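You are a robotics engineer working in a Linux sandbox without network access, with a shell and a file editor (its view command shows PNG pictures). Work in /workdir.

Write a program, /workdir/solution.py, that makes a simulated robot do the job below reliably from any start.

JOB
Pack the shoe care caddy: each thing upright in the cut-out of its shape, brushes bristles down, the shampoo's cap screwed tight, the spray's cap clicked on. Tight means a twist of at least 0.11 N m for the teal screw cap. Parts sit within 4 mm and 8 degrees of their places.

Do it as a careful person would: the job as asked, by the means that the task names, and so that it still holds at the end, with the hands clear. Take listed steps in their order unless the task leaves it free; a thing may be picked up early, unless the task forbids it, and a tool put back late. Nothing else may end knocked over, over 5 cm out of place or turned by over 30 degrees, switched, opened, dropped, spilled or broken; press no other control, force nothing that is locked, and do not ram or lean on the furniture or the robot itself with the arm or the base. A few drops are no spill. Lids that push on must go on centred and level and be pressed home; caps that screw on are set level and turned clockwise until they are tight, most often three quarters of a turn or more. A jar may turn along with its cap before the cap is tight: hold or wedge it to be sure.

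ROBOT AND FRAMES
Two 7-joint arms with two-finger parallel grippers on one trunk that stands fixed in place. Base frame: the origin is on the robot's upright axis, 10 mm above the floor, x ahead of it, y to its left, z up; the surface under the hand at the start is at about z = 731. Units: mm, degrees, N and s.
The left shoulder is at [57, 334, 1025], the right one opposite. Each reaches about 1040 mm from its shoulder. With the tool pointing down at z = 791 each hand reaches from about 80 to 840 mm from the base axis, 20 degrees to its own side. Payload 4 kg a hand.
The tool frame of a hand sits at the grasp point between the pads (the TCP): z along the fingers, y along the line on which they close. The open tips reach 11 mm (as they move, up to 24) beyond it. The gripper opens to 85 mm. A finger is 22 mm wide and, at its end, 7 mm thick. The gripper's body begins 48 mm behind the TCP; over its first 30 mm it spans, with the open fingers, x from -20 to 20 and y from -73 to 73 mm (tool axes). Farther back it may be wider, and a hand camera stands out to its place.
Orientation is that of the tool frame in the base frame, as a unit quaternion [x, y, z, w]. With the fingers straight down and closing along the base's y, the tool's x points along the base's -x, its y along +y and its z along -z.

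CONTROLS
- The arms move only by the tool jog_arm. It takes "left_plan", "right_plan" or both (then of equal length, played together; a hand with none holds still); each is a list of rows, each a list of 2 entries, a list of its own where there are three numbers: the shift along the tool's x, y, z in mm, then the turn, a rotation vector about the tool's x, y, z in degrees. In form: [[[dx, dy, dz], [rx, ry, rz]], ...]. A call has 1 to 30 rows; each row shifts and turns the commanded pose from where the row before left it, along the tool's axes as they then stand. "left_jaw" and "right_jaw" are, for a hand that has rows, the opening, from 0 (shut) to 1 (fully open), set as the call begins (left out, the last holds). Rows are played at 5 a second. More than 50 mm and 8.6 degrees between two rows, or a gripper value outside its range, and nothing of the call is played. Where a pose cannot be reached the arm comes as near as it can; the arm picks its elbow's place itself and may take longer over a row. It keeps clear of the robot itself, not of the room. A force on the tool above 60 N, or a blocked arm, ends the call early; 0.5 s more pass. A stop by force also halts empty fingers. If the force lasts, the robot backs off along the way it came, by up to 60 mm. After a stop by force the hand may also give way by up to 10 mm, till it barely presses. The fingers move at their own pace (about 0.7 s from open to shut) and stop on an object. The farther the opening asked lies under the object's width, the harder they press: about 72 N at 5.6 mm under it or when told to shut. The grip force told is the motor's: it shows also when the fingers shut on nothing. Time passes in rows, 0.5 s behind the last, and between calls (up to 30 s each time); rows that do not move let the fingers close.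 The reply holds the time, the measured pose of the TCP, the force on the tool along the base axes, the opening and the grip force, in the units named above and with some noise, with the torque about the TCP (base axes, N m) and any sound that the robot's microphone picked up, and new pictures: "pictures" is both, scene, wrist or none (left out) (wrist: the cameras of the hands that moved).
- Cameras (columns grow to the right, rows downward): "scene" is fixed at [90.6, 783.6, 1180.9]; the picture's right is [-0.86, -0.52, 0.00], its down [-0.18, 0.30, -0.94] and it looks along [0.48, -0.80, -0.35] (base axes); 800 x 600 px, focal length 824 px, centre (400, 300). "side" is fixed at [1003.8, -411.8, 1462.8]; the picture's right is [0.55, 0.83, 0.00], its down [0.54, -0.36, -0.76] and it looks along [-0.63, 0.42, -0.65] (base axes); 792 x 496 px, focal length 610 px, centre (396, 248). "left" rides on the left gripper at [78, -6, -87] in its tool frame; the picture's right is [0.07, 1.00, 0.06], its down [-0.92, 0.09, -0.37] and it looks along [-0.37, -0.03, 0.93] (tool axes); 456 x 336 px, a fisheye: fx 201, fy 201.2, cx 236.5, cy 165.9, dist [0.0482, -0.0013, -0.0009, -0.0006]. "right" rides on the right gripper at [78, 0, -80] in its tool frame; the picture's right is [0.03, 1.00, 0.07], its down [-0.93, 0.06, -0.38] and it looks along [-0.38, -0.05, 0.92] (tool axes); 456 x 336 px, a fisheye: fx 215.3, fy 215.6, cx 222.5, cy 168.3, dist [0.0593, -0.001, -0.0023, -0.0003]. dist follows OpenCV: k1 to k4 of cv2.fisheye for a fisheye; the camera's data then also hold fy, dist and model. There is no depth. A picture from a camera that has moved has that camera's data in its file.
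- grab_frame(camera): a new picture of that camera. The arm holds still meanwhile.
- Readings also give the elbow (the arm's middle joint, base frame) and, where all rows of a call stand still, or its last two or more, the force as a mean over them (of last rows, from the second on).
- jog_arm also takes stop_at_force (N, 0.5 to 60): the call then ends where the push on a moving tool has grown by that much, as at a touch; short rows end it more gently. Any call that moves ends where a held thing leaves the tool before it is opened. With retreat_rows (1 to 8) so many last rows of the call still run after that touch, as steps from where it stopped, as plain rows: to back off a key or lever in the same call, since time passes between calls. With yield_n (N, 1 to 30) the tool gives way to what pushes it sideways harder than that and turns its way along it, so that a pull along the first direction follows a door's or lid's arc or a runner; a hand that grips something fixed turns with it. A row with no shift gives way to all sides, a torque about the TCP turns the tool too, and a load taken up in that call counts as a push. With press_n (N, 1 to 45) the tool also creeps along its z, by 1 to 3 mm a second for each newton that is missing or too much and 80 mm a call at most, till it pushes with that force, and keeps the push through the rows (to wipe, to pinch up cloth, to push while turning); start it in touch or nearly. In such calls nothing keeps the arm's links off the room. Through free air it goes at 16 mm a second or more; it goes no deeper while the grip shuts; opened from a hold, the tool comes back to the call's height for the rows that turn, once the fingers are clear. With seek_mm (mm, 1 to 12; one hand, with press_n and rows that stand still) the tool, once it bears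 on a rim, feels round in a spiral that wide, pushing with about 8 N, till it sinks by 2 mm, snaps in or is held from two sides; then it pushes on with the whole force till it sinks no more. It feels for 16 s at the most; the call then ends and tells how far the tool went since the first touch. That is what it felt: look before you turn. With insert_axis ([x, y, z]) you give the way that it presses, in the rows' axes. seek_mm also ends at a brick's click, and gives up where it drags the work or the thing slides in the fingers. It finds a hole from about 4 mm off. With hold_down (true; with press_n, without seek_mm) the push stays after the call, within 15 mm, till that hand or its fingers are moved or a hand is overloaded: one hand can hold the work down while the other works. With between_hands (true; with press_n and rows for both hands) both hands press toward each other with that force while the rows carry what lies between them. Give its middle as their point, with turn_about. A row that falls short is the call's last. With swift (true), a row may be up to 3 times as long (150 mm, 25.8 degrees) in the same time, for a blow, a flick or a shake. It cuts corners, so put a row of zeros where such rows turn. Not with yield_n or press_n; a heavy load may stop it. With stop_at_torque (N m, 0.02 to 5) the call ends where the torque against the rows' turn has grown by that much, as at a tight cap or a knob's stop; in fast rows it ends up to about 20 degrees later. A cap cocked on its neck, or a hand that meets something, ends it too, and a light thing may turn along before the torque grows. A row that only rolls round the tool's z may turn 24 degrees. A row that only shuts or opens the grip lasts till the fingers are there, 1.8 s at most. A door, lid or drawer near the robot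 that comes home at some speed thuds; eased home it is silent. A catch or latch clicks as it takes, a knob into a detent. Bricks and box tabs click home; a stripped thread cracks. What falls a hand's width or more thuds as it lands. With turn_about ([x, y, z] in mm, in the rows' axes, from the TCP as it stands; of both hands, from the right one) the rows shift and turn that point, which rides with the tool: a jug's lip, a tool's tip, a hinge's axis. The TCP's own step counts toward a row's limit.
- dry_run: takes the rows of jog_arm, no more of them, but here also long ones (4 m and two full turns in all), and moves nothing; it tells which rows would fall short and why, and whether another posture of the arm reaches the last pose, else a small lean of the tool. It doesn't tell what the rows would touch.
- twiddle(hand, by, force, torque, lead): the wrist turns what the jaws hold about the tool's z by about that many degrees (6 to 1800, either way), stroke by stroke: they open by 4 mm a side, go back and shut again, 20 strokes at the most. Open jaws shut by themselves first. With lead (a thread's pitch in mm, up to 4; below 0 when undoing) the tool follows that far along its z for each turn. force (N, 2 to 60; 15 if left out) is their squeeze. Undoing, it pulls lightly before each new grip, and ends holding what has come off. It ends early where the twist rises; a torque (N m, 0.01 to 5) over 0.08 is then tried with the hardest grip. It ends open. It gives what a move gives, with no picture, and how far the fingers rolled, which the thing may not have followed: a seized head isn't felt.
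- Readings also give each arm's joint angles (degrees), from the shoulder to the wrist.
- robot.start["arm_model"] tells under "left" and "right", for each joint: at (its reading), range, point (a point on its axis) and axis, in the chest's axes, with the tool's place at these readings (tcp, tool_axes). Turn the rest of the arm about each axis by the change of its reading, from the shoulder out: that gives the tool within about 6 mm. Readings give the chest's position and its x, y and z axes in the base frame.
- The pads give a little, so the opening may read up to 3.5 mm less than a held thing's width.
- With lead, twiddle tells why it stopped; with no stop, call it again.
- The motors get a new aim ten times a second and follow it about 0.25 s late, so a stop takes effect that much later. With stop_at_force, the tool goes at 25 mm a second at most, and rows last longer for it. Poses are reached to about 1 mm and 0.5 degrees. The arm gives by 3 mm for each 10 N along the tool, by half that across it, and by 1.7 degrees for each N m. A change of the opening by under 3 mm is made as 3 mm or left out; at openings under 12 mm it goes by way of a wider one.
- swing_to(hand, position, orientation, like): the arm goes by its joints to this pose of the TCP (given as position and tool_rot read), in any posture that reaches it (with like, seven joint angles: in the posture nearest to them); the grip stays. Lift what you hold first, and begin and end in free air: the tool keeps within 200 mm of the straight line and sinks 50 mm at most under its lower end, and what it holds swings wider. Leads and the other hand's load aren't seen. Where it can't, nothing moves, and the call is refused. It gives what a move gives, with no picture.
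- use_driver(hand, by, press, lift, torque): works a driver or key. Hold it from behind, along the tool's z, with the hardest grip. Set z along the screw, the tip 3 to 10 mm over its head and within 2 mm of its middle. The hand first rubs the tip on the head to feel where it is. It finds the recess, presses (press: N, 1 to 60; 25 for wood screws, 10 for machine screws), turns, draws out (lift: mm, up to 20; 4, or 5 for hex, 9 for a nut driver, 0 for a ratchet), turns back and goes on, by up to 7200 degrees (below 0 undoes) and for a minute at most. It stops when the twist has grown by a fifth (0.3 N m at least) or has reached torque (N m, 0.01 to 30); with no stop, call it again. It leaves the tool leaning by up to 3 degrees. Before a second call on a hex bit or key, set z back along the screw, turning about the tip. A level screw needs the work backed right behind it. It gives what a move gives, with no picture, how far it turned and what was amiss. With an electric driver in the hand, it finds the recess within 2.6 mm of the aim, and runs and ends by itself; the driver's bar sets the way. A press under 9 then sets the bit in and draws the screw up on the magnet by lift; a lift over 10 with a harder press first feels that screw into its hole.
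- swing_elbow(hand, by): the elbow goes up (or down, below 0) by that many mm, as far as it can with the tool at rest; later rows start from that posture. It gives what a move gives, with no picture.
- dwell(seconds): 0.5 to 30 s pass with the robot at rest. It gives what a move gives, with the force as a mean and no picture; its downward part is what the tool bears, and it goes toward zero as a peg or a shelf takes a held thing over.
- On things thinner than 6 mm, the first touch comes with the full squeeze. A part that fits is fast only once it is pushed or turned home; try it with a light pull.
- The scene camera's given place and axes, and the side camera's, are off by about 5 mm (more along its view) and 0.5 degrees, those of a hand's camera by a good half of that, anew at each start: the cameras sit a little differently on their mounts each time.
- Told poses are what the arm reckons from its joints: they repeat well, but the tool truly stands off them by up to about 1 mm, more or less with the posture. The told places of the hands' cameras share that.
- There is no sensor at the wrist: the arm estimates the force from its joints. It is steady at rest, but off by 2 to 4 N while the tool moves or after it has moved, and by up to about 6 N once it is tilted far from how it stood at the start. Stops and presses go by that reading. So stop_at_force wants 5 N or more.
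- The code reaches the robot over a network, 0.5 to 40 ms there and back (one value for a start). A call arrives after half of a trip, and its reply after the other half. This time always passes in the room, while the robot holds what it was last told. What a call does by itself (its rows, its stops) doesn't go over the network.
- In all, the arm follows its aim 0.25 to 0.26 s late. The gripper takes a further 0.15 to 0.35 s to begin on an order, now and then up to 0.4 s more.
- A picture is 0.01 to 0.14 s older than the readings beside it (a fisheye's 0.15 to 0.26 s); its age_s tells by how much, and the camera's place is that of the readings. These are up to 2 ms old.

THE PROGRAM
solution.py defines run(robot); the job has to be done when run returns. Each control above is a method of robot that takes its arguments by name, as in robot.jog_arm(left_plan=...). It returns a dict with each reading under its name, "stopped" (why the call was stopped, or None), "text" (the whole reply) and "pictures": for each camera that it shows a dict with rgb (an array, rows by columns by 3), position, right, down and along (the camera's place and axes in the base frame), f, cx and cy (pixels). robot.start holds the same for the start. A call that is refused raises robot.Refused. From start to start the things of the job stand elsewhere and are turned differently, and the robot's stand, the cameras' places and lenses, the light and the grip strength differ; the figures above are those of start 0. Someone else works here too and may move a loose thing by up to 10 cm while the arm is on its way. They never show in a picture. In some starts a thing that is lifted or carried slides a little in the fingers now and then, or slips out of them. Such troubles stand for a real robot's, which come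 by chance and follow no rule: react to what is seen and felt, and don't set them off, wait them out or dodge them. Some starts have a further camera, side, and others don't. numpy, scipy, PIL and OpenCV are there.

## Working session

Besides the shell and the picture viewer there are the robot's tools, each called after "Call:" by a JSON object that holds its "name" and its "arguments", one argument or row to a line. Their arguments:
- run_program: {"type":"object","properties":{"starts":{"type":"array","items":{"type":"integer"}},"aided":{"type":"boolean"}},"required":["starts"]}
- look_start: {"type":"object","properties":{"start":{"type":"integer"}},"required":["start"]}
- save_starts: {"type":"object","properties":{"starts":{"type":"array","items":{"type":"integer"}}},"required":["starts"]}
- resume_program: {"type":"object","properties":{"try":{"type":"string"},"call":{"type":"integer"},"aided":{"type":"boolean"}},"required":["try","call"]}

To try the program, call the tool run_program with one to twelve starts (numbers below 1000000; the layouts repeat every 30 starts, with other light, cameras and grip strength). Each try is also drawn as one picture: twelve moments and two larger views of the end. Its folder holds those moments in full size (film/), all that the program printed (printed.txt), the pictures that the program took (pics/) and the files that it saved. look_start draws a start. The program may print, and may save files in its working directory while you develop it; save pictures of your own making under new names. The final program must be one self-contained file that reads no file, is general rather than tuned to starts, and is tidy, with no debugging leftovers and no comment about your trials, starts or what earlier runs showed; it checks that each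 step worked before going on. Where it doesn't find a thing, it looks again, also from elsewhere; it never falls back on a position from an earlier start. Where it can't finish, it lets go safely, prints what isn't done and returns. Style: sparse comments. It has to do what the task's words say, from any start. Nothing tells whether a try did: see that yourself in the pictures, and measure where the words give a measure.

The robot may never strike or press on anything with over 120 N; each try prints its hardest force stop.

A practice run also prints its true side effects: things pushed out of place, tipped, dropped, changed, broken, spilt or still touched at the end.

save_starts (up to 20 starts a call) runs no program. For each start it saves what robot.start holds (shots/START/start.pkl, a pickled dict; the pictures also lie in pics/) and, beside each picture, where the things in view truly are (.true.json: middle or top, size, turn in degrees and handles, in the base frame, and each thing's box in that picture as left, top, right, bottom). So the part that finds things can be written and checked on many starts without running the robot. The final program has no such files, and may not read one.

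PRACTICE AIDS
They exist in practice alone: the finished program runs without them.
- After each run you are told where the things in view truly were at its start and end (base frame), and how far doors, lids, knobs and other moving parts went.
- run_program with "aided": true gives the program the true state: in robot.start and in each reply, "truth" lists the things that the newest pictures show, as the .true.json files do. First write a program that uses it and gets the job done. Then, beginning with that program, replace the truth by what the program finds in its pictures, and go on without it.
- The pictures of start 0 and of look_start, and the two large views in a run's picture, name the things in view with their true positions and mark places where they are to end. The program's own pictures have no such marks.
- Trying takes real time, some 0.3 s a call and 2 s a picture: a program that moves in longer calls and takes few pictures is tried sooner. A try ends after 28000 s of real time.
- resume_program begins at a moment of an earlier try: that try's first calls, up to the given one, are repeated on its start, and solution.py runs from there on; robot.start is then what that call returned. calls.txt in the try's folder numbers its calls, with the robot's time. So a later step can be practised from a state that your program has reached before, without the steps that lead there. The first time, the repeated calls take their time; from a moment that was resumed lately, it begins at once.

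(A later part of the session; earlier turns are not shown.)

Call:
{"name": "run_program", "arguments": {
  "starts": [2020,2021,2022,2023,2024,2025,2026,2027,2028,2029]
}}

```text
start 2020: the program ran to its end; ended at 1151 s after 585 calls; force stops 0; side effects: none; picture: runs/027_start2020/film.png
truly, at the start (base frame, mm): shoe care caddy middle [576.0, -78.0, 733.0], turned -89.0 degrees; shoe shampoo bottle middle [680.0, 118.0, 768.0], turned -152.0 degrees; rain guard spray can middle [367.0, -257.0, 775.0], turned -113.0 degrees; whitener stick middle [360.0, 190.0, 757.0], turned -148.0 degrees; red lace packet middle [596.0, -370.0, 747.0], turned -98.0 degrees; long sole brush middle [422.0, -100.0, 737.0], turned 59.0 degrees; oval soft brush middle [500.0, 119.0, 737.0], turned -17.0 degrees; yellow suede eraser middle [657.0, -259.0, 736.0], turned -31.0 degrees; leather wax tin middle [494.0, 278.0, 734.0], turned -43.0 degrees; teal screw cap middle [714.0, -33.0, 720.0], turned -95.0 degrees; white spray cap middle [460.0, -360.0, 734.0], turned 105.0 degrees; dish soap flip lid middle [747.0, 412.0, 967.0], turned to 88.0 degrees (shut 0.0, open 150.0); green brush pot middle [629.0, 385.0, 748.0], turned 61.0 degrees; care kit work board middle [512.0, -73.0, 714.0], turned -90.0 degrees; dish soap bottle middle [766.0, 419.0, 828.0], turned -158.0 degrees; red brush pot middle [633.0, 488.0, 748.0], turned 90.0 degrees
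truly, at the end (base frame, mm): shoe care caddy middle [575.0, -77.0, 733.0], turned -89.0 degrees; shoe shampoo bottle middle [624.0, 13.0, 780.0], turned -92.0 degrees; rain guard spray can middle [625.0, -59.0, 787.0], turned -128.0 degrees; whitener stick middle [626.0, -116.0, 769.0], turned -148.0 degrees; red lace packet middle [627.0, -173.0, 758.0], turned -89.0 degrees; long sole brush middle [522.0, -19.0, 749.0], turned 91.0 degrees; oval soft brush middle [574.0, -1.0, 749.0], turned -89.0 degrees; yellow suede eraser middle [571.0, -90.0, 748.0], turned -89.0 degrees; leather wax tin middle [539.0, -166.0, 746.0], turned -41.0 degrees; teal screw cap middle [624.0, 13.0, 826.0], turned -97.0 degrees; white spray cap middle [625.0, -59.0, 834.0], turned 105.0 degrees; red brush pot middle [633.0, 488.0, 748.0], turned 90.0 degrees; dish soap flip lid middle [747.0, 412.0, 967.0], turned to 88.0 degrees (shut 0.0, open 150.0); green brush pot middle [629.0, 385.0, 748.0], turned 61.0 degrees; dish soap bottle middle [766.0, 419.0, 828.0], turned -158.0 degrees
truly, parts that move: dish soap flip lid turns from 0 (shut) to 150 (open) degrees: 88 at the start, 88 to 88 on the way, 88 at the end; white left trainer tongue turns from 0 (shut) to 150 (open) degrees: 45.9 at the start, 45.9 to 45.9 on the way, 45.9 at the end
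The caddy is packed and both caps are on.

start 2021: the program ran to its end; ended at 1121 s after 564 calls; force stops 0; side effects: none; picture: runs/027_start2021/film.png
truly, at the start (base frame, mm): shoe care caddy middle [675.0, 21.0, 723.0], turned -71.0 degrees; shoe shampoo bottle middle [480.0, -10.0, 758.0], turned -21.0 degrees; rain guard spray can middle [650.0, -258.0, 765.0], turned -173.0 degrees; whitener stick middle [434.0, 196.0, 747.0], turned -163.0 degrees; red lace packet middle [504.0, -110.0, 736.0], turned 53.0 degrees; long sole brush middle [659.0, -394.0, 727.0], turned 4.0 degrees; oval soft brush middle [634.0, 374.0, 713.0], turned -7.0 degrees; yellow suede eraser middle [396.0, 36.0, 726.0], turned 113.0 degrees; leather wax tin middle [393.0, 102.0, 724.0], turned -66.0 degrees; teal screw cap middle [458.0, 84.0, 718.0], turned 8.0 degrees; white spray cap middle [446.0, -161.0, 724.0], turned 132.0 degrees; care kit work board middle [568.0, -39.0, 703.0], turned -84.0 degrees; dish soap flip lid middle [748.0, 479.0, 971.0], turned to 88.0 degrees (shut 0.0, open 150.0); green brush pot middle [658.0, 441.0, 740.0], turned 96.0 degrees; dish soap bottle middle [771.0, 481.0, 824.0], turned -176.0 degrees; red brush pot middle [630.0, 532.0, 740.0], turned 96.0 degrees
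truly, at the end (base frame, mm): shoe care caddy middle [675.0, 21.0, 723.0], turned -71.0 degrees; shoe shampoo bottle middle [693.0, 122.0, 769.0], turned -74.0 degrees; rain guard spray can middle [717.0, 54.0, 777.0], turned -81.0 degrees; whitener stick middle [735.0, -1.0, 759.0], turned 109.0 degrees; red lace packet middle [754.0, -55.0, 748.0], turned 109.0 degrees; long sole brush middle [606.0, 58.0, 738.0], turned -71.0 degrees; oval soft brush middle [650.0, 93.0, 738.0], turned 109.0 degrees; yellow suede eraser middle [676.0, 6.0, 737.0], turned -71.0 degrees; leather wax tin middle [668.0, -76.0, 736.0], turned -106.0 degrees; teal screw cap middle [693.0, 122.0, 815.0], turned 10.0 degrees; white spray cap middle [717.0, 54.0, 824.0], turned -73.0 degrees; dish soap flip lid middle [748.0, 479.0, 971.0], turned to 88.0 degrees (shut 0.0, open 150.0); red brush pot middle [630.0, 532.0, 740.0], turned 96.0 degrees; green brush pot middle [658.0, 441.0, 740.0], turned 96.0 degrees; dish soap bottle middle [771.0, 481.0, 824.0], turned -176.0 degrees
truly, parts that move: dish soap flip lid turns from 0 (shut) to 150 (open) degrees: 88 at the start, 88 to 88 on the way, 88 at the end; white left trainer tongue turns from 0 (shut) to 150 (open) degrees: 45.9 at the start, 45.9 to 45.9 on the way, 45.9 at the end
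The caddy is packed and both caps are on.

start 2022: the program ran to its end; ended at 899 s after 436 calls; force stops 0; side effects: none; picture: runs/027_start2022/film.png
truly, at the start (base frame, mm): shoe care caddy middle [684.0, -152.0, 792.0], turned -88.0 degrees; shoe shampoo bottle middle [473.0, -177.0, 830.0], turned -17.0 degrees; rain guard spray can middle [664.0, -544.0, 838.0], turned -28.0 degrees; whitener stick middle [792.0, 89.0, 818.0], turned 71.0 degrees; red lace packet middle [767.0, -444.0, 807.0], turned -109.0 degrees; long sole brush middle [615.0, -366.0, 796.0], turned -155.0 degrees; oval soft brush middle [605.0, 182.0, 796.0], turned -34.0 degrees; yellow suede eraser middle [436.0, -380.0, 795.0], turned 48.0 degrees; leather wax tin middle [603.0, 97.0, 793.0], turned 178.0 degrees; teal screw cap middle [451.0, 119.0, 787.0], turned 77.0 degrees; white spray cap middle [510.0, -443.0, 793.0], turned 4.0 degrees; care kit work board middle [617.0, -141.0, 771.0], turned -92.0 degrees
truly, at the end (base frame, mm): shoe care caddy middle [685.0, -153.0, 792.0], turned -88.0 degrees; shoe shampoo bottle middle [736.0, -55.0, 842.0], turned -91.0 degrees; rain guard spray can middle [739.0, -133.0, 850.0], turned -176.0 degrees; whitener stick middle [740.0, -196.0, 831.0], turned 93.0 degrees; red lace packet middle [742.0, -257.0, 819.0], turned 2.0 degrees; long sole brush middle [626.0, -92.0, 809.0], turned -88.0 degrees; oval soft brush middle [683.0, -71.0, 809.0], turned -89.0 degrees; yellow suede eraser middle [680.0, -167.0, 808.0], turned -88.0 degrees; leather wax tin middle [647.0, -251.0, 806.0], turned 179.0 degrees; teal screw cap middle [736.0, -55.0, 892.0], turned -45.0 degrees; white spray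 cap middle [739.0, -133.0, 901.0], turned -40.0 degrees; red brush pot middle [770.0, 461.0, 807.0], turned 88.0 degrees
truly, parts that move: white left trainer tongue turns from 0 (shut) to 150 (open) degrees: 45.9 at the start, 45.9 to 45.9 on the way, 45.9 at the end; dish soap flip lid turns from 0 (shut) to 150 (open) degrees: 88 at the start, 88 to 88 on the way, 88 at the end
The caddy is packed and both caps are on.

start 2023: the program ran to its end; ended at 1073 s after 543 calls; force stops 0; side effects: none; picture: runs/027_start2023/film.png
truly, at the start (base frame, mm): shoe care caddy middle [575.0, -17.0, 708.0], turned -86.0 degrees; shoe shampoo bottle middle [457.0, 190.0, 742.0], turned -136.0 degrees; rain guard spray can middle [448.0, -380.0, 749.0], turned -46.0 degrees; whitener stick middle [571.0, 301.0, 732.0], turned 92.0 degrees; red lace packet middle [449.0, -326.0, 722.0], turned -96.0 degrees; long sole brush middle [634.0, -264.0, 712.0], turned 62.0 degrees; oval soft brush middle [416.0, 278.0, 712.0], turned -165.0 degrees; yellow suede eraser middle [437.0, -131.0, 711.0], turned 34.0 degrees; leather wax tin middle [393.0, 103.0, 710.0], turned 142.0 degrees; teal screw cap middle [550.0, 187.0, 704.0], turned 149.0 degrees; white spray cap middle [373.0, -159.0, 709.0], turned 172.0 degrees; dish soap flip lid middle [794.0, 407.0, 930.0], turned to 88.0 degrees (shut 0.0, open 150.0); care kit work board middle [528.0, -28.0, 690.0], turned -90.0 degrees; green brush pot middle [706.0, 431.0, 726.0], turned 87.0 degrees; red brush pot middle [596.0, 513.0, 726.0], turned 92.0 degrees; dish soap bottle middle [814.0, 414.0, 797.0], turned -162.0 degrees
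truly, at the end (base frame, mm): shoe care caddy middle [573.0, -16.0, 708.0], turned -87.0 degrees; shoe shampoo bottle middle [617.0, 73.0, 754.0], turned 90.0 degrees; rain guard spray can middle [621.0, 3.0, 761.0], turned -29.0 degrees; whitener stick middle [624.0, -53.0, 743.0], turned 93.0 degrees; red lace packet middle [627.0, -108.0, 733.0], turned -87.0 degrees; long sole brush middle [519.0, 38.0, 723.0], turned -87.0 degrees; oval soft brush middle [569.0, 58.0, 723.0], turned -87.0 degrees; yellow suede eraser middle [569.0, -29.0, 723.0], turned -87.0 degrees; leather wax tin middle [542.0, -105.0, 721.0], turned 85.0 degrees; teal screw cap middle [617.0, 73.0, 798.0], turned 163.0 degrees; white spray cap middle [621.0, 3.0, 807.0], turned 175.0 degrees; red brush pot middle [596.0, 513.0, 726.0], turned 92.0 degrees; dish soap flip lid middle [794.0, 407.0, 930.0], turned to 88.0 degrees (shut 0.0, open 150.0); green brush pot middle [706.0, 431.0, 726.0], turned 87.0 degrees; dish soap bottle middle [814.0, 414.0, 797.0], turned -162.0 degrees
truly, parts that move: dish soap flip lid turns from 0 (shut) to 150 (open) degrees: 88 at the start, 88 to 88 on the way, 88 at the end; white left trainer tongue turns from 0 (shut) to 150 (open) degrees: 46 at the start, 46 to 46 on the way, 46 at the end
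The caddy is packed and both caps are on.

start 2024: the program ran to its end; ended at 836 s after 419 calls; force stops 0; side effects: none; picture: runs/027_start2024/film.png
truly, at the start (base frame, mm): shoe care caddy middle [568.0, -74.0, 770.0], turned -76.0 degrees; shoe shampoo bottle middle [639.0, 169.0, 807.0], turned 32.0 degrees; rain guard spray can middle [617.0, -459.0, 814.0], turned 103.0 degrees; whitener stick middle [518.0, 141.0, 795.0], turned 26.0 degrees; red lace packet middle [435.0, -135.0, 784.0], turned 117.0 degrees; long sole brush middle [356.0, -180.0, 774.0], turned -88.0 degrees; oval soft brush middle [572.0, 244.0, 774.0], turned -90.0 degrees; yellow suede eraser middle [374.0, -57.0, 773.0], turned 109.0 degrees; leather wax tin middle [395.0, -313.0, 771.0], turned 32.0 degrees; teal screw cap middle [322.0, 42.0, 764.0], turned 44.0 degrees; white spray cap middle [681.0, -305.0, 771.0], turned -17.0 degrees; care kit work board middle [510.0, -96.0, 749.0], turned -84.0 degrees; green brush pot middle [605.0, 410.0, 783.0], turned 96.0 degrees; dish soap bottle middle [723.0, 412.0, 867.0], turned -117.0 degrees; red brush pot middle [529.0, 487.0, 783.0], turned 118.0 degrees; white left trainer tongue middle [881.0, -112.0, 890.0], turned to 45.9 degrees (shut 0.0, open 150.0)
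truly, at the end (base frame, mm): shoe care caddy middle [567.0, -74.0, 770.0], turned -76.0 degrees; shoe shampoo bottle middle [597.0, 31.0, 819.0], turned 101.0 degrees; rain guard spray can middle [615.0, -43.0, 827.0], turned 87.0 degrees; whitener stick middle [629.0, -104.0, 808.0], turned 44.0 degrees; red lace packet middle [643.0, -162.0, 796.0], turned 104.0 degrees; long sole brush middle [498.0, -28.0, 786.0], turned -76.0 degrees; oval soft brush middle [548.0, 5.0, 786.0], turned -76.0 degrees; yellow suede eraser middle [567.0, -89.0, 785.0], turned -76.0 degrees; leather wax tin middle [552.0, -176.0, 783.0], turned 31.0 degrees; teal screw cap middle [597.0, 31.0, 868.0], turned 40.0 degrees; white spray cap middle [615.0, -43.0, 877.0], turned -19.0 degrees; red brush pot middle [529.0, 487.0, 783.0], turned 118.0 degrees; dish soap flip lid middle [713.0, 392.0, 1013.0], turned to 88.0 degrees (shut 0.0, open 150.0); green brush pot middle [605.0, 410.0, 783.0], turned 96.0 degrees; dish soap bottle middle [723.0, 412.0, 867.0], turned -117.0 degrees
truly, parts that move: white left trainer tongue turns from 0 (shut) to 150 (open) degrees: 45.9 at the start, 45.9 to 45.9 on the way, 45.9 at the end; dish soap flip lid turns from 0 (shut) to 150 (open) degrees: 88 at the start, 88 to 88 on the way, 88 at the end
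The caddy is packed and both caps are on.

start 2025: the program ran to its end; ended at 1109 s after 557 calls; force stops 0; side effects: none; picture: runs/027_start2025/film.png
truly, at the start (base frame, mm): shoe care caddy middle [639.0, -36.0, 782.0], turned -73.0 degrees; shoe shampoo bottle middle [561.0, 168.0, 820.0], turned 158.0 degrees; rain guard spray can middle [571.0, -433.0, 827.0], turned 59.0 degrees; whitener stick middle [655.0, 342.0, 808.0], turned -50.0 degrees; red lace packet middle [723.0, -393.0, 796.0], turned -147.0 degrees; long sole brush middle [478.0, -281.0, 786.0], turned 75.0 degrees; oval soft brush middle [690.0, 206.0, 786.0], turned 61.0 degrees; yellow suede eraser middle [765.0, -272.0, 785.0], turned 43.0 degrees; leather wax tin middle [454.0, -33.0, 783.0], turned -139.0 degrees; teal screw cap middle [608.0, 300.0, 777.0], turned -60.0 degrees; white spray cap middle [635.0, -417.0, 783.0], turned 99.0 degrees; care kit work board middle [580.0, -28.0, 761.0], turned -85.0 degrees
truly, at the end (base frame, mm): shoe care caddy middle [639.0, -35.0, 782.0], turned -74.0 degrees; shoe shampoo bottle middle [664.0, 73.0, 832.0], turned 104.0 degrees; rain guard spray can middle [686.0, -2.0, 840.0], turned -79.0 degrees; whitener stick middle [703.0, -62.0, 821.0], turned -133.0 degrees; red lace packet middle [722.0, -120.0, 809.0], turned -74.0 degrees; long sole brush middle [567.0, 9.0, 799.0], turned 106.0 degrees; oval soft brush middle [616.0, 43.0, 799.0], turned 107.0 degrees; yellow suede eraser middle [639.0, -50.0, 798.0], turned -73.0 degrees; leather wax tin middle [628.0, -139.0, 796.0], turned -137.0 degrees; teal screw cap middle [664.0, 73.0, 882.0], turned -62.0 degrees; white spray cap middle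 [686.0, -2.0, 891.0], turned -136.0 degrees; red brush pot middle [618.0, 572.0, 796.0], turned 123.0 degrees; dish soap flip lid middle [829.0, 484.0, 1029.0], turned to 88.0 degrees (shut 0.0, open 150.0); green brush pot middle [738.0, 507.0, 796.0], turned 124.0 degrees
truly, parts that move: dish soap flip lid turns from 0 (shut) to 150 (open) degrees: 88 at the start, 88 to 88 on the way, 88 at the end; white left trainer tongue turns from 0 (shut) to 150 (open) degrees: 45.9 at the start, 45.9 to 45.9 on the way, 45.9 at the end
The caddy is packed and both caps are on.

start 2026: the program ran to its end; ended at 977 s after 490 calls; force stops 0; side effects: none; picture: runs/027_start2026/film.png
truly, at the start (base frame, mm): shoe care caddy middle [704.0, -34.0, 718.0], turned -103.0 degrees; shoe shampoo bottle middle [514.0, 58.0, 752.0], turned 115.0 degrees; rain guard spray can middle [514.0, -394.0, 759.0], turned -103.0 degrees; whitener stick middle [666.0, 144.0, 742.0], turned -58.0 degrees; red lace packet middle [628.0, -389.0, 731.0], turned -70.0 degrees; long sole brush middle [664.0, -258.0, 721.0], turned 117.0 degrees; oval soft brush middle [798.0, 279.0, 721.0], turned -174.0 degrees; yellow suede eraser middle [535.0, 141.0, 721.0], turned 109.0 degrees; leather wax tin middle [516.0, -188.0, 719.0], turned -121.0 degrees; teal screw cap middle [612.0, 302.0, 713.0], turned 145.0 degrees; white spray cap middle [811.0, -277.0, 719.0], turned 35.0 degrees; care kit work board middle [648.0, -50.0, 698.0], turned -90.0 degrees
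truly, at the end (base frame, mm): shoe care caddy middle [704.0, -35.0, 718.0], turned -103.0 degrees; shoe shampoo bottle middle [772.0, 40.0, 764.0], turned 74.0 degrees; rain guard spray can middle [756.0, -29.0, 771.0], turned 35.0 degrees; whitener stick middle [742.0, -85.0, 753.0], turned -102.0 degrees; red lace packet middle [730.0, -140.0, 743.0], turned -14.0 degrees; long sole brush middle [666.0, 33.0, 733.0], turned -103.0 degrees; oval soft brush middle [720.0, 38.0, 733.0], turned 77.0 degrees; yellow suede eraser middle [696.0, -46.0, 732.0], turned -103.0 degrees; leather wax tin middle [648.0, -113.0, 730.0], turned -134.0 degrees; teal screw cap middle [772.0, 40.0, 809.0], turned 110.0 degrees; white spray cap middle [756.0, -29.0, 818.0], turned 82.0 degrees; red brush pot middle [728.0, 475.0, 731.0], turned 118.0 degrees
truly, parts that move: white left trainer tongue turns from 0 (shut) to 150 (open) degrees: 45.9 at the start, 45.9 to 45.9 on the way, 45.9 at the end; dish soap flip lid turns from 0 (shut) to 150 (open) degrees: 88 at the start, 88 to 88 on the way, 88 at the end
The caddy is packed and both caps are on.

start 2027: the program ran to its end; ended at 996 s after 503 calls; force stops 0; side effects: none; picture: runs/027_start2027/film.png
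truly, at the start (base frame, mm): shoe care caddy middle [685.0, 20.0, 772.0], turned 178.0 degrees; shoe shampoo bottle middle [697.0, 232.0, 809.0], turned -15.0 degrees; rain guard spray can middle [746.0, -326.0, 817.0], turned 28.0 degrees; whitener stick middle [743.0, 196.0, 798.0], turned -19.0 degrees; red lace packet middle [489.0, -403.0, 787.0], turned 6.0 degrees; long sole brush middle [615.0, -382.0, 776.0], turned 42.0 degrees; oval soft brush middle [703.0, 331.0, 776.0], turned -116.0 degrees; yellow suede eraser middle [488.0, -190.0, 775.0], turned -90.0 degrees; leather wax tin middle [437.0, 25.0, 773.0], turned -158.0 degrees; teal screw cap middle [606.0, 284.0, 767.0], turned 93.0 degrees; white spray cap middle [422.0, -149.0, 773.0], turned -68.0 degrees; care kit work board middle [596.0, -8.0, 751.0], turned -91.0 degrees
truly, at the end (base frame, mm): shoe care caddy middle [685.0, 20.0, 772.0], turned 178.0 degrees; shoe shampoo bottle middle [779.0, -38.0, 822.0], turned 175.0 degrees; rain guard spray can middle [702.0, -36.0, 830.0], turned 42.0 degrees; whitener stick middle [640.0, -33.0, 810.0], turned -61.0 degrees; red lace packet middle [579.0, -30.0, 799.0], turned -92.0 degrees; long sole brush middle [750.0, 74.0, 789.0], turned -2.0 degrees; oval soft brush middle [765.0, 17.0, 789.0], turned 178.0 degrees; yellow suede eraser middle [671.0, 24.0, 788.0], turned 178.0 degrees; leather wax tin middle [591.0, 63.0, 786.0], turned -174.0 degrees; teal screw cap middle [779.0, -38.0, 871.0], turned 43.0 degrees; white spray cap middle [702.0, -36.0, 880.0], turned -110.0 degrees; green brush pot middle [734.0, 475.0, 787.0], turned 119.0 degrees; dish soap flip lid middle [867.0, 473.0, 1025.0], turned to 88.0 degrees (shut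 0.0, open 150.0)
truly, parts that move: white left trainer tongue turns from 0 (shut) to 150 (open) degrees: 45.8 at the start, 45.8 to 45.8 on the way, 45.8 at the end; dish soap flip lid turns from 0 (shut) to 150 (open) degrees: 88 at the start, 88 to 88 on the way, 88 at the end
The caddy is packed and both caps are on.

start 2028: the program ran to its end; ended at 881 s after 431 calls; force stops 0; side effects: none; picture: runs/027_start2028/film.png
truly, at the start (base frame, mm): shoe care caddy middle [551.0, -3.0, 791.0], turned 104.0 degrees; shoe shampoo bottle middle [364.0, 19.0, 829.0], turned -149.0 degrees; rain guard spray can middle [470.0, -305.0, 837.0], turned 27.0 degrees; whitener stick middle [443.0, 318.0, 817.0], turned -112.0 degrees; red lace packet middle [364.0, -248.0, 806.0], turned -172.0 degrees; long sole brush middle [361.0, -177.0, 795.0], turned 143.0 degrees; oval soft brush middle [315.0, 128.0, 795.0], turned 153.0 degrees; yellow suede eraser middle [614.0, -233.0, 794.0], turned -31.0 degrees; leather wax tin middle [416.0, 254.0, 792.0], turned 139.0 degrees; teal screw cap middle [579.0, 263.0, 786.0], turned 89.0 degrees; white spray cap middle [602.0, -282.0, 792.0], turned -126.0 degrees; dish soap flip lid middle [642.0, 496.0, 1067.0], turned to 88.0 degrees (shut 0.0, open 150.0); care kit work board middle [459.0, 4.0, 770.0], turned -84.0 degrees; green brush pot middle [538.0, 504.0, 809.0], turned 148.0 degrees; dish soap bottle middle [665.0, 506.0, 904.0], turned -157.0 degrees; white left trainer tongue middle [832.0, -22.0, 921.0], turned to 45.8 degrees (shut 0.0, open 150.0)
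truly, at the end (base frame, mm): shoe care caddy middle [557.0, -1.0, 791.0], turned 101.0 degrees; shoe shampoo bottle middle [522.0, -107.0, 842.0], turned -81.0 degrees; rain guard spray can middle [508.0, -30.0, 850.0], turned 23.0 degrees; whitener stick middle [495.0, 32.0, 830.0], turned -138.0 degrees; red lace packet middle [482.0, 90.0, 819.0], turned -169.0 degrees; long sole brush middle [625.0, -53.0, 808.0], turned -79.0 degrees; oval soft brush middle [573.0, -82.0, 808.0], turned 101.0 degrees; yellow suede eraser middle [558.0, 14.0, 807.0], turned 101.0 degrees; leather wax tin middle [577.0, 102.0, 805.0], turned 135.0 degrees; teal screw cap middle [522.0, -107.0, 891.0], turned 82.0 degrees; white spray cap middle [508.0, -30.0, 901.0], turned -129.0 degrees; dish soap flip lid middle [642.0, 496.0, 1067.0], turned to 88.0 degrees (shut 0.0, open 150.0); green brush pot middle [538.0, 504.0, 809.0], turned 148.0 degrees; dish soap bottle middle [665.0, 506.0, 904.0], turned -157.0 degrees
truly, parts that move: dish soap flip lid turns from 0 (shut) to 150 (open) degrees: 88 at the start, 88 to 88 on the way, 88 at the end; white left trainer tongue turns from 0 (shut) to 150 (open) degrees: 45.8 at the start, 45.8 to 45.8 on the way, 45.8 at the end; water sprayer trigger turns from 0 (shut) to 24 (open) degrees: -0 at the start, -0 to -0 on the way, -0 at the end
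The caddy is packed and both caps are on.

start 2029: the simulator could not run this start; take another
```

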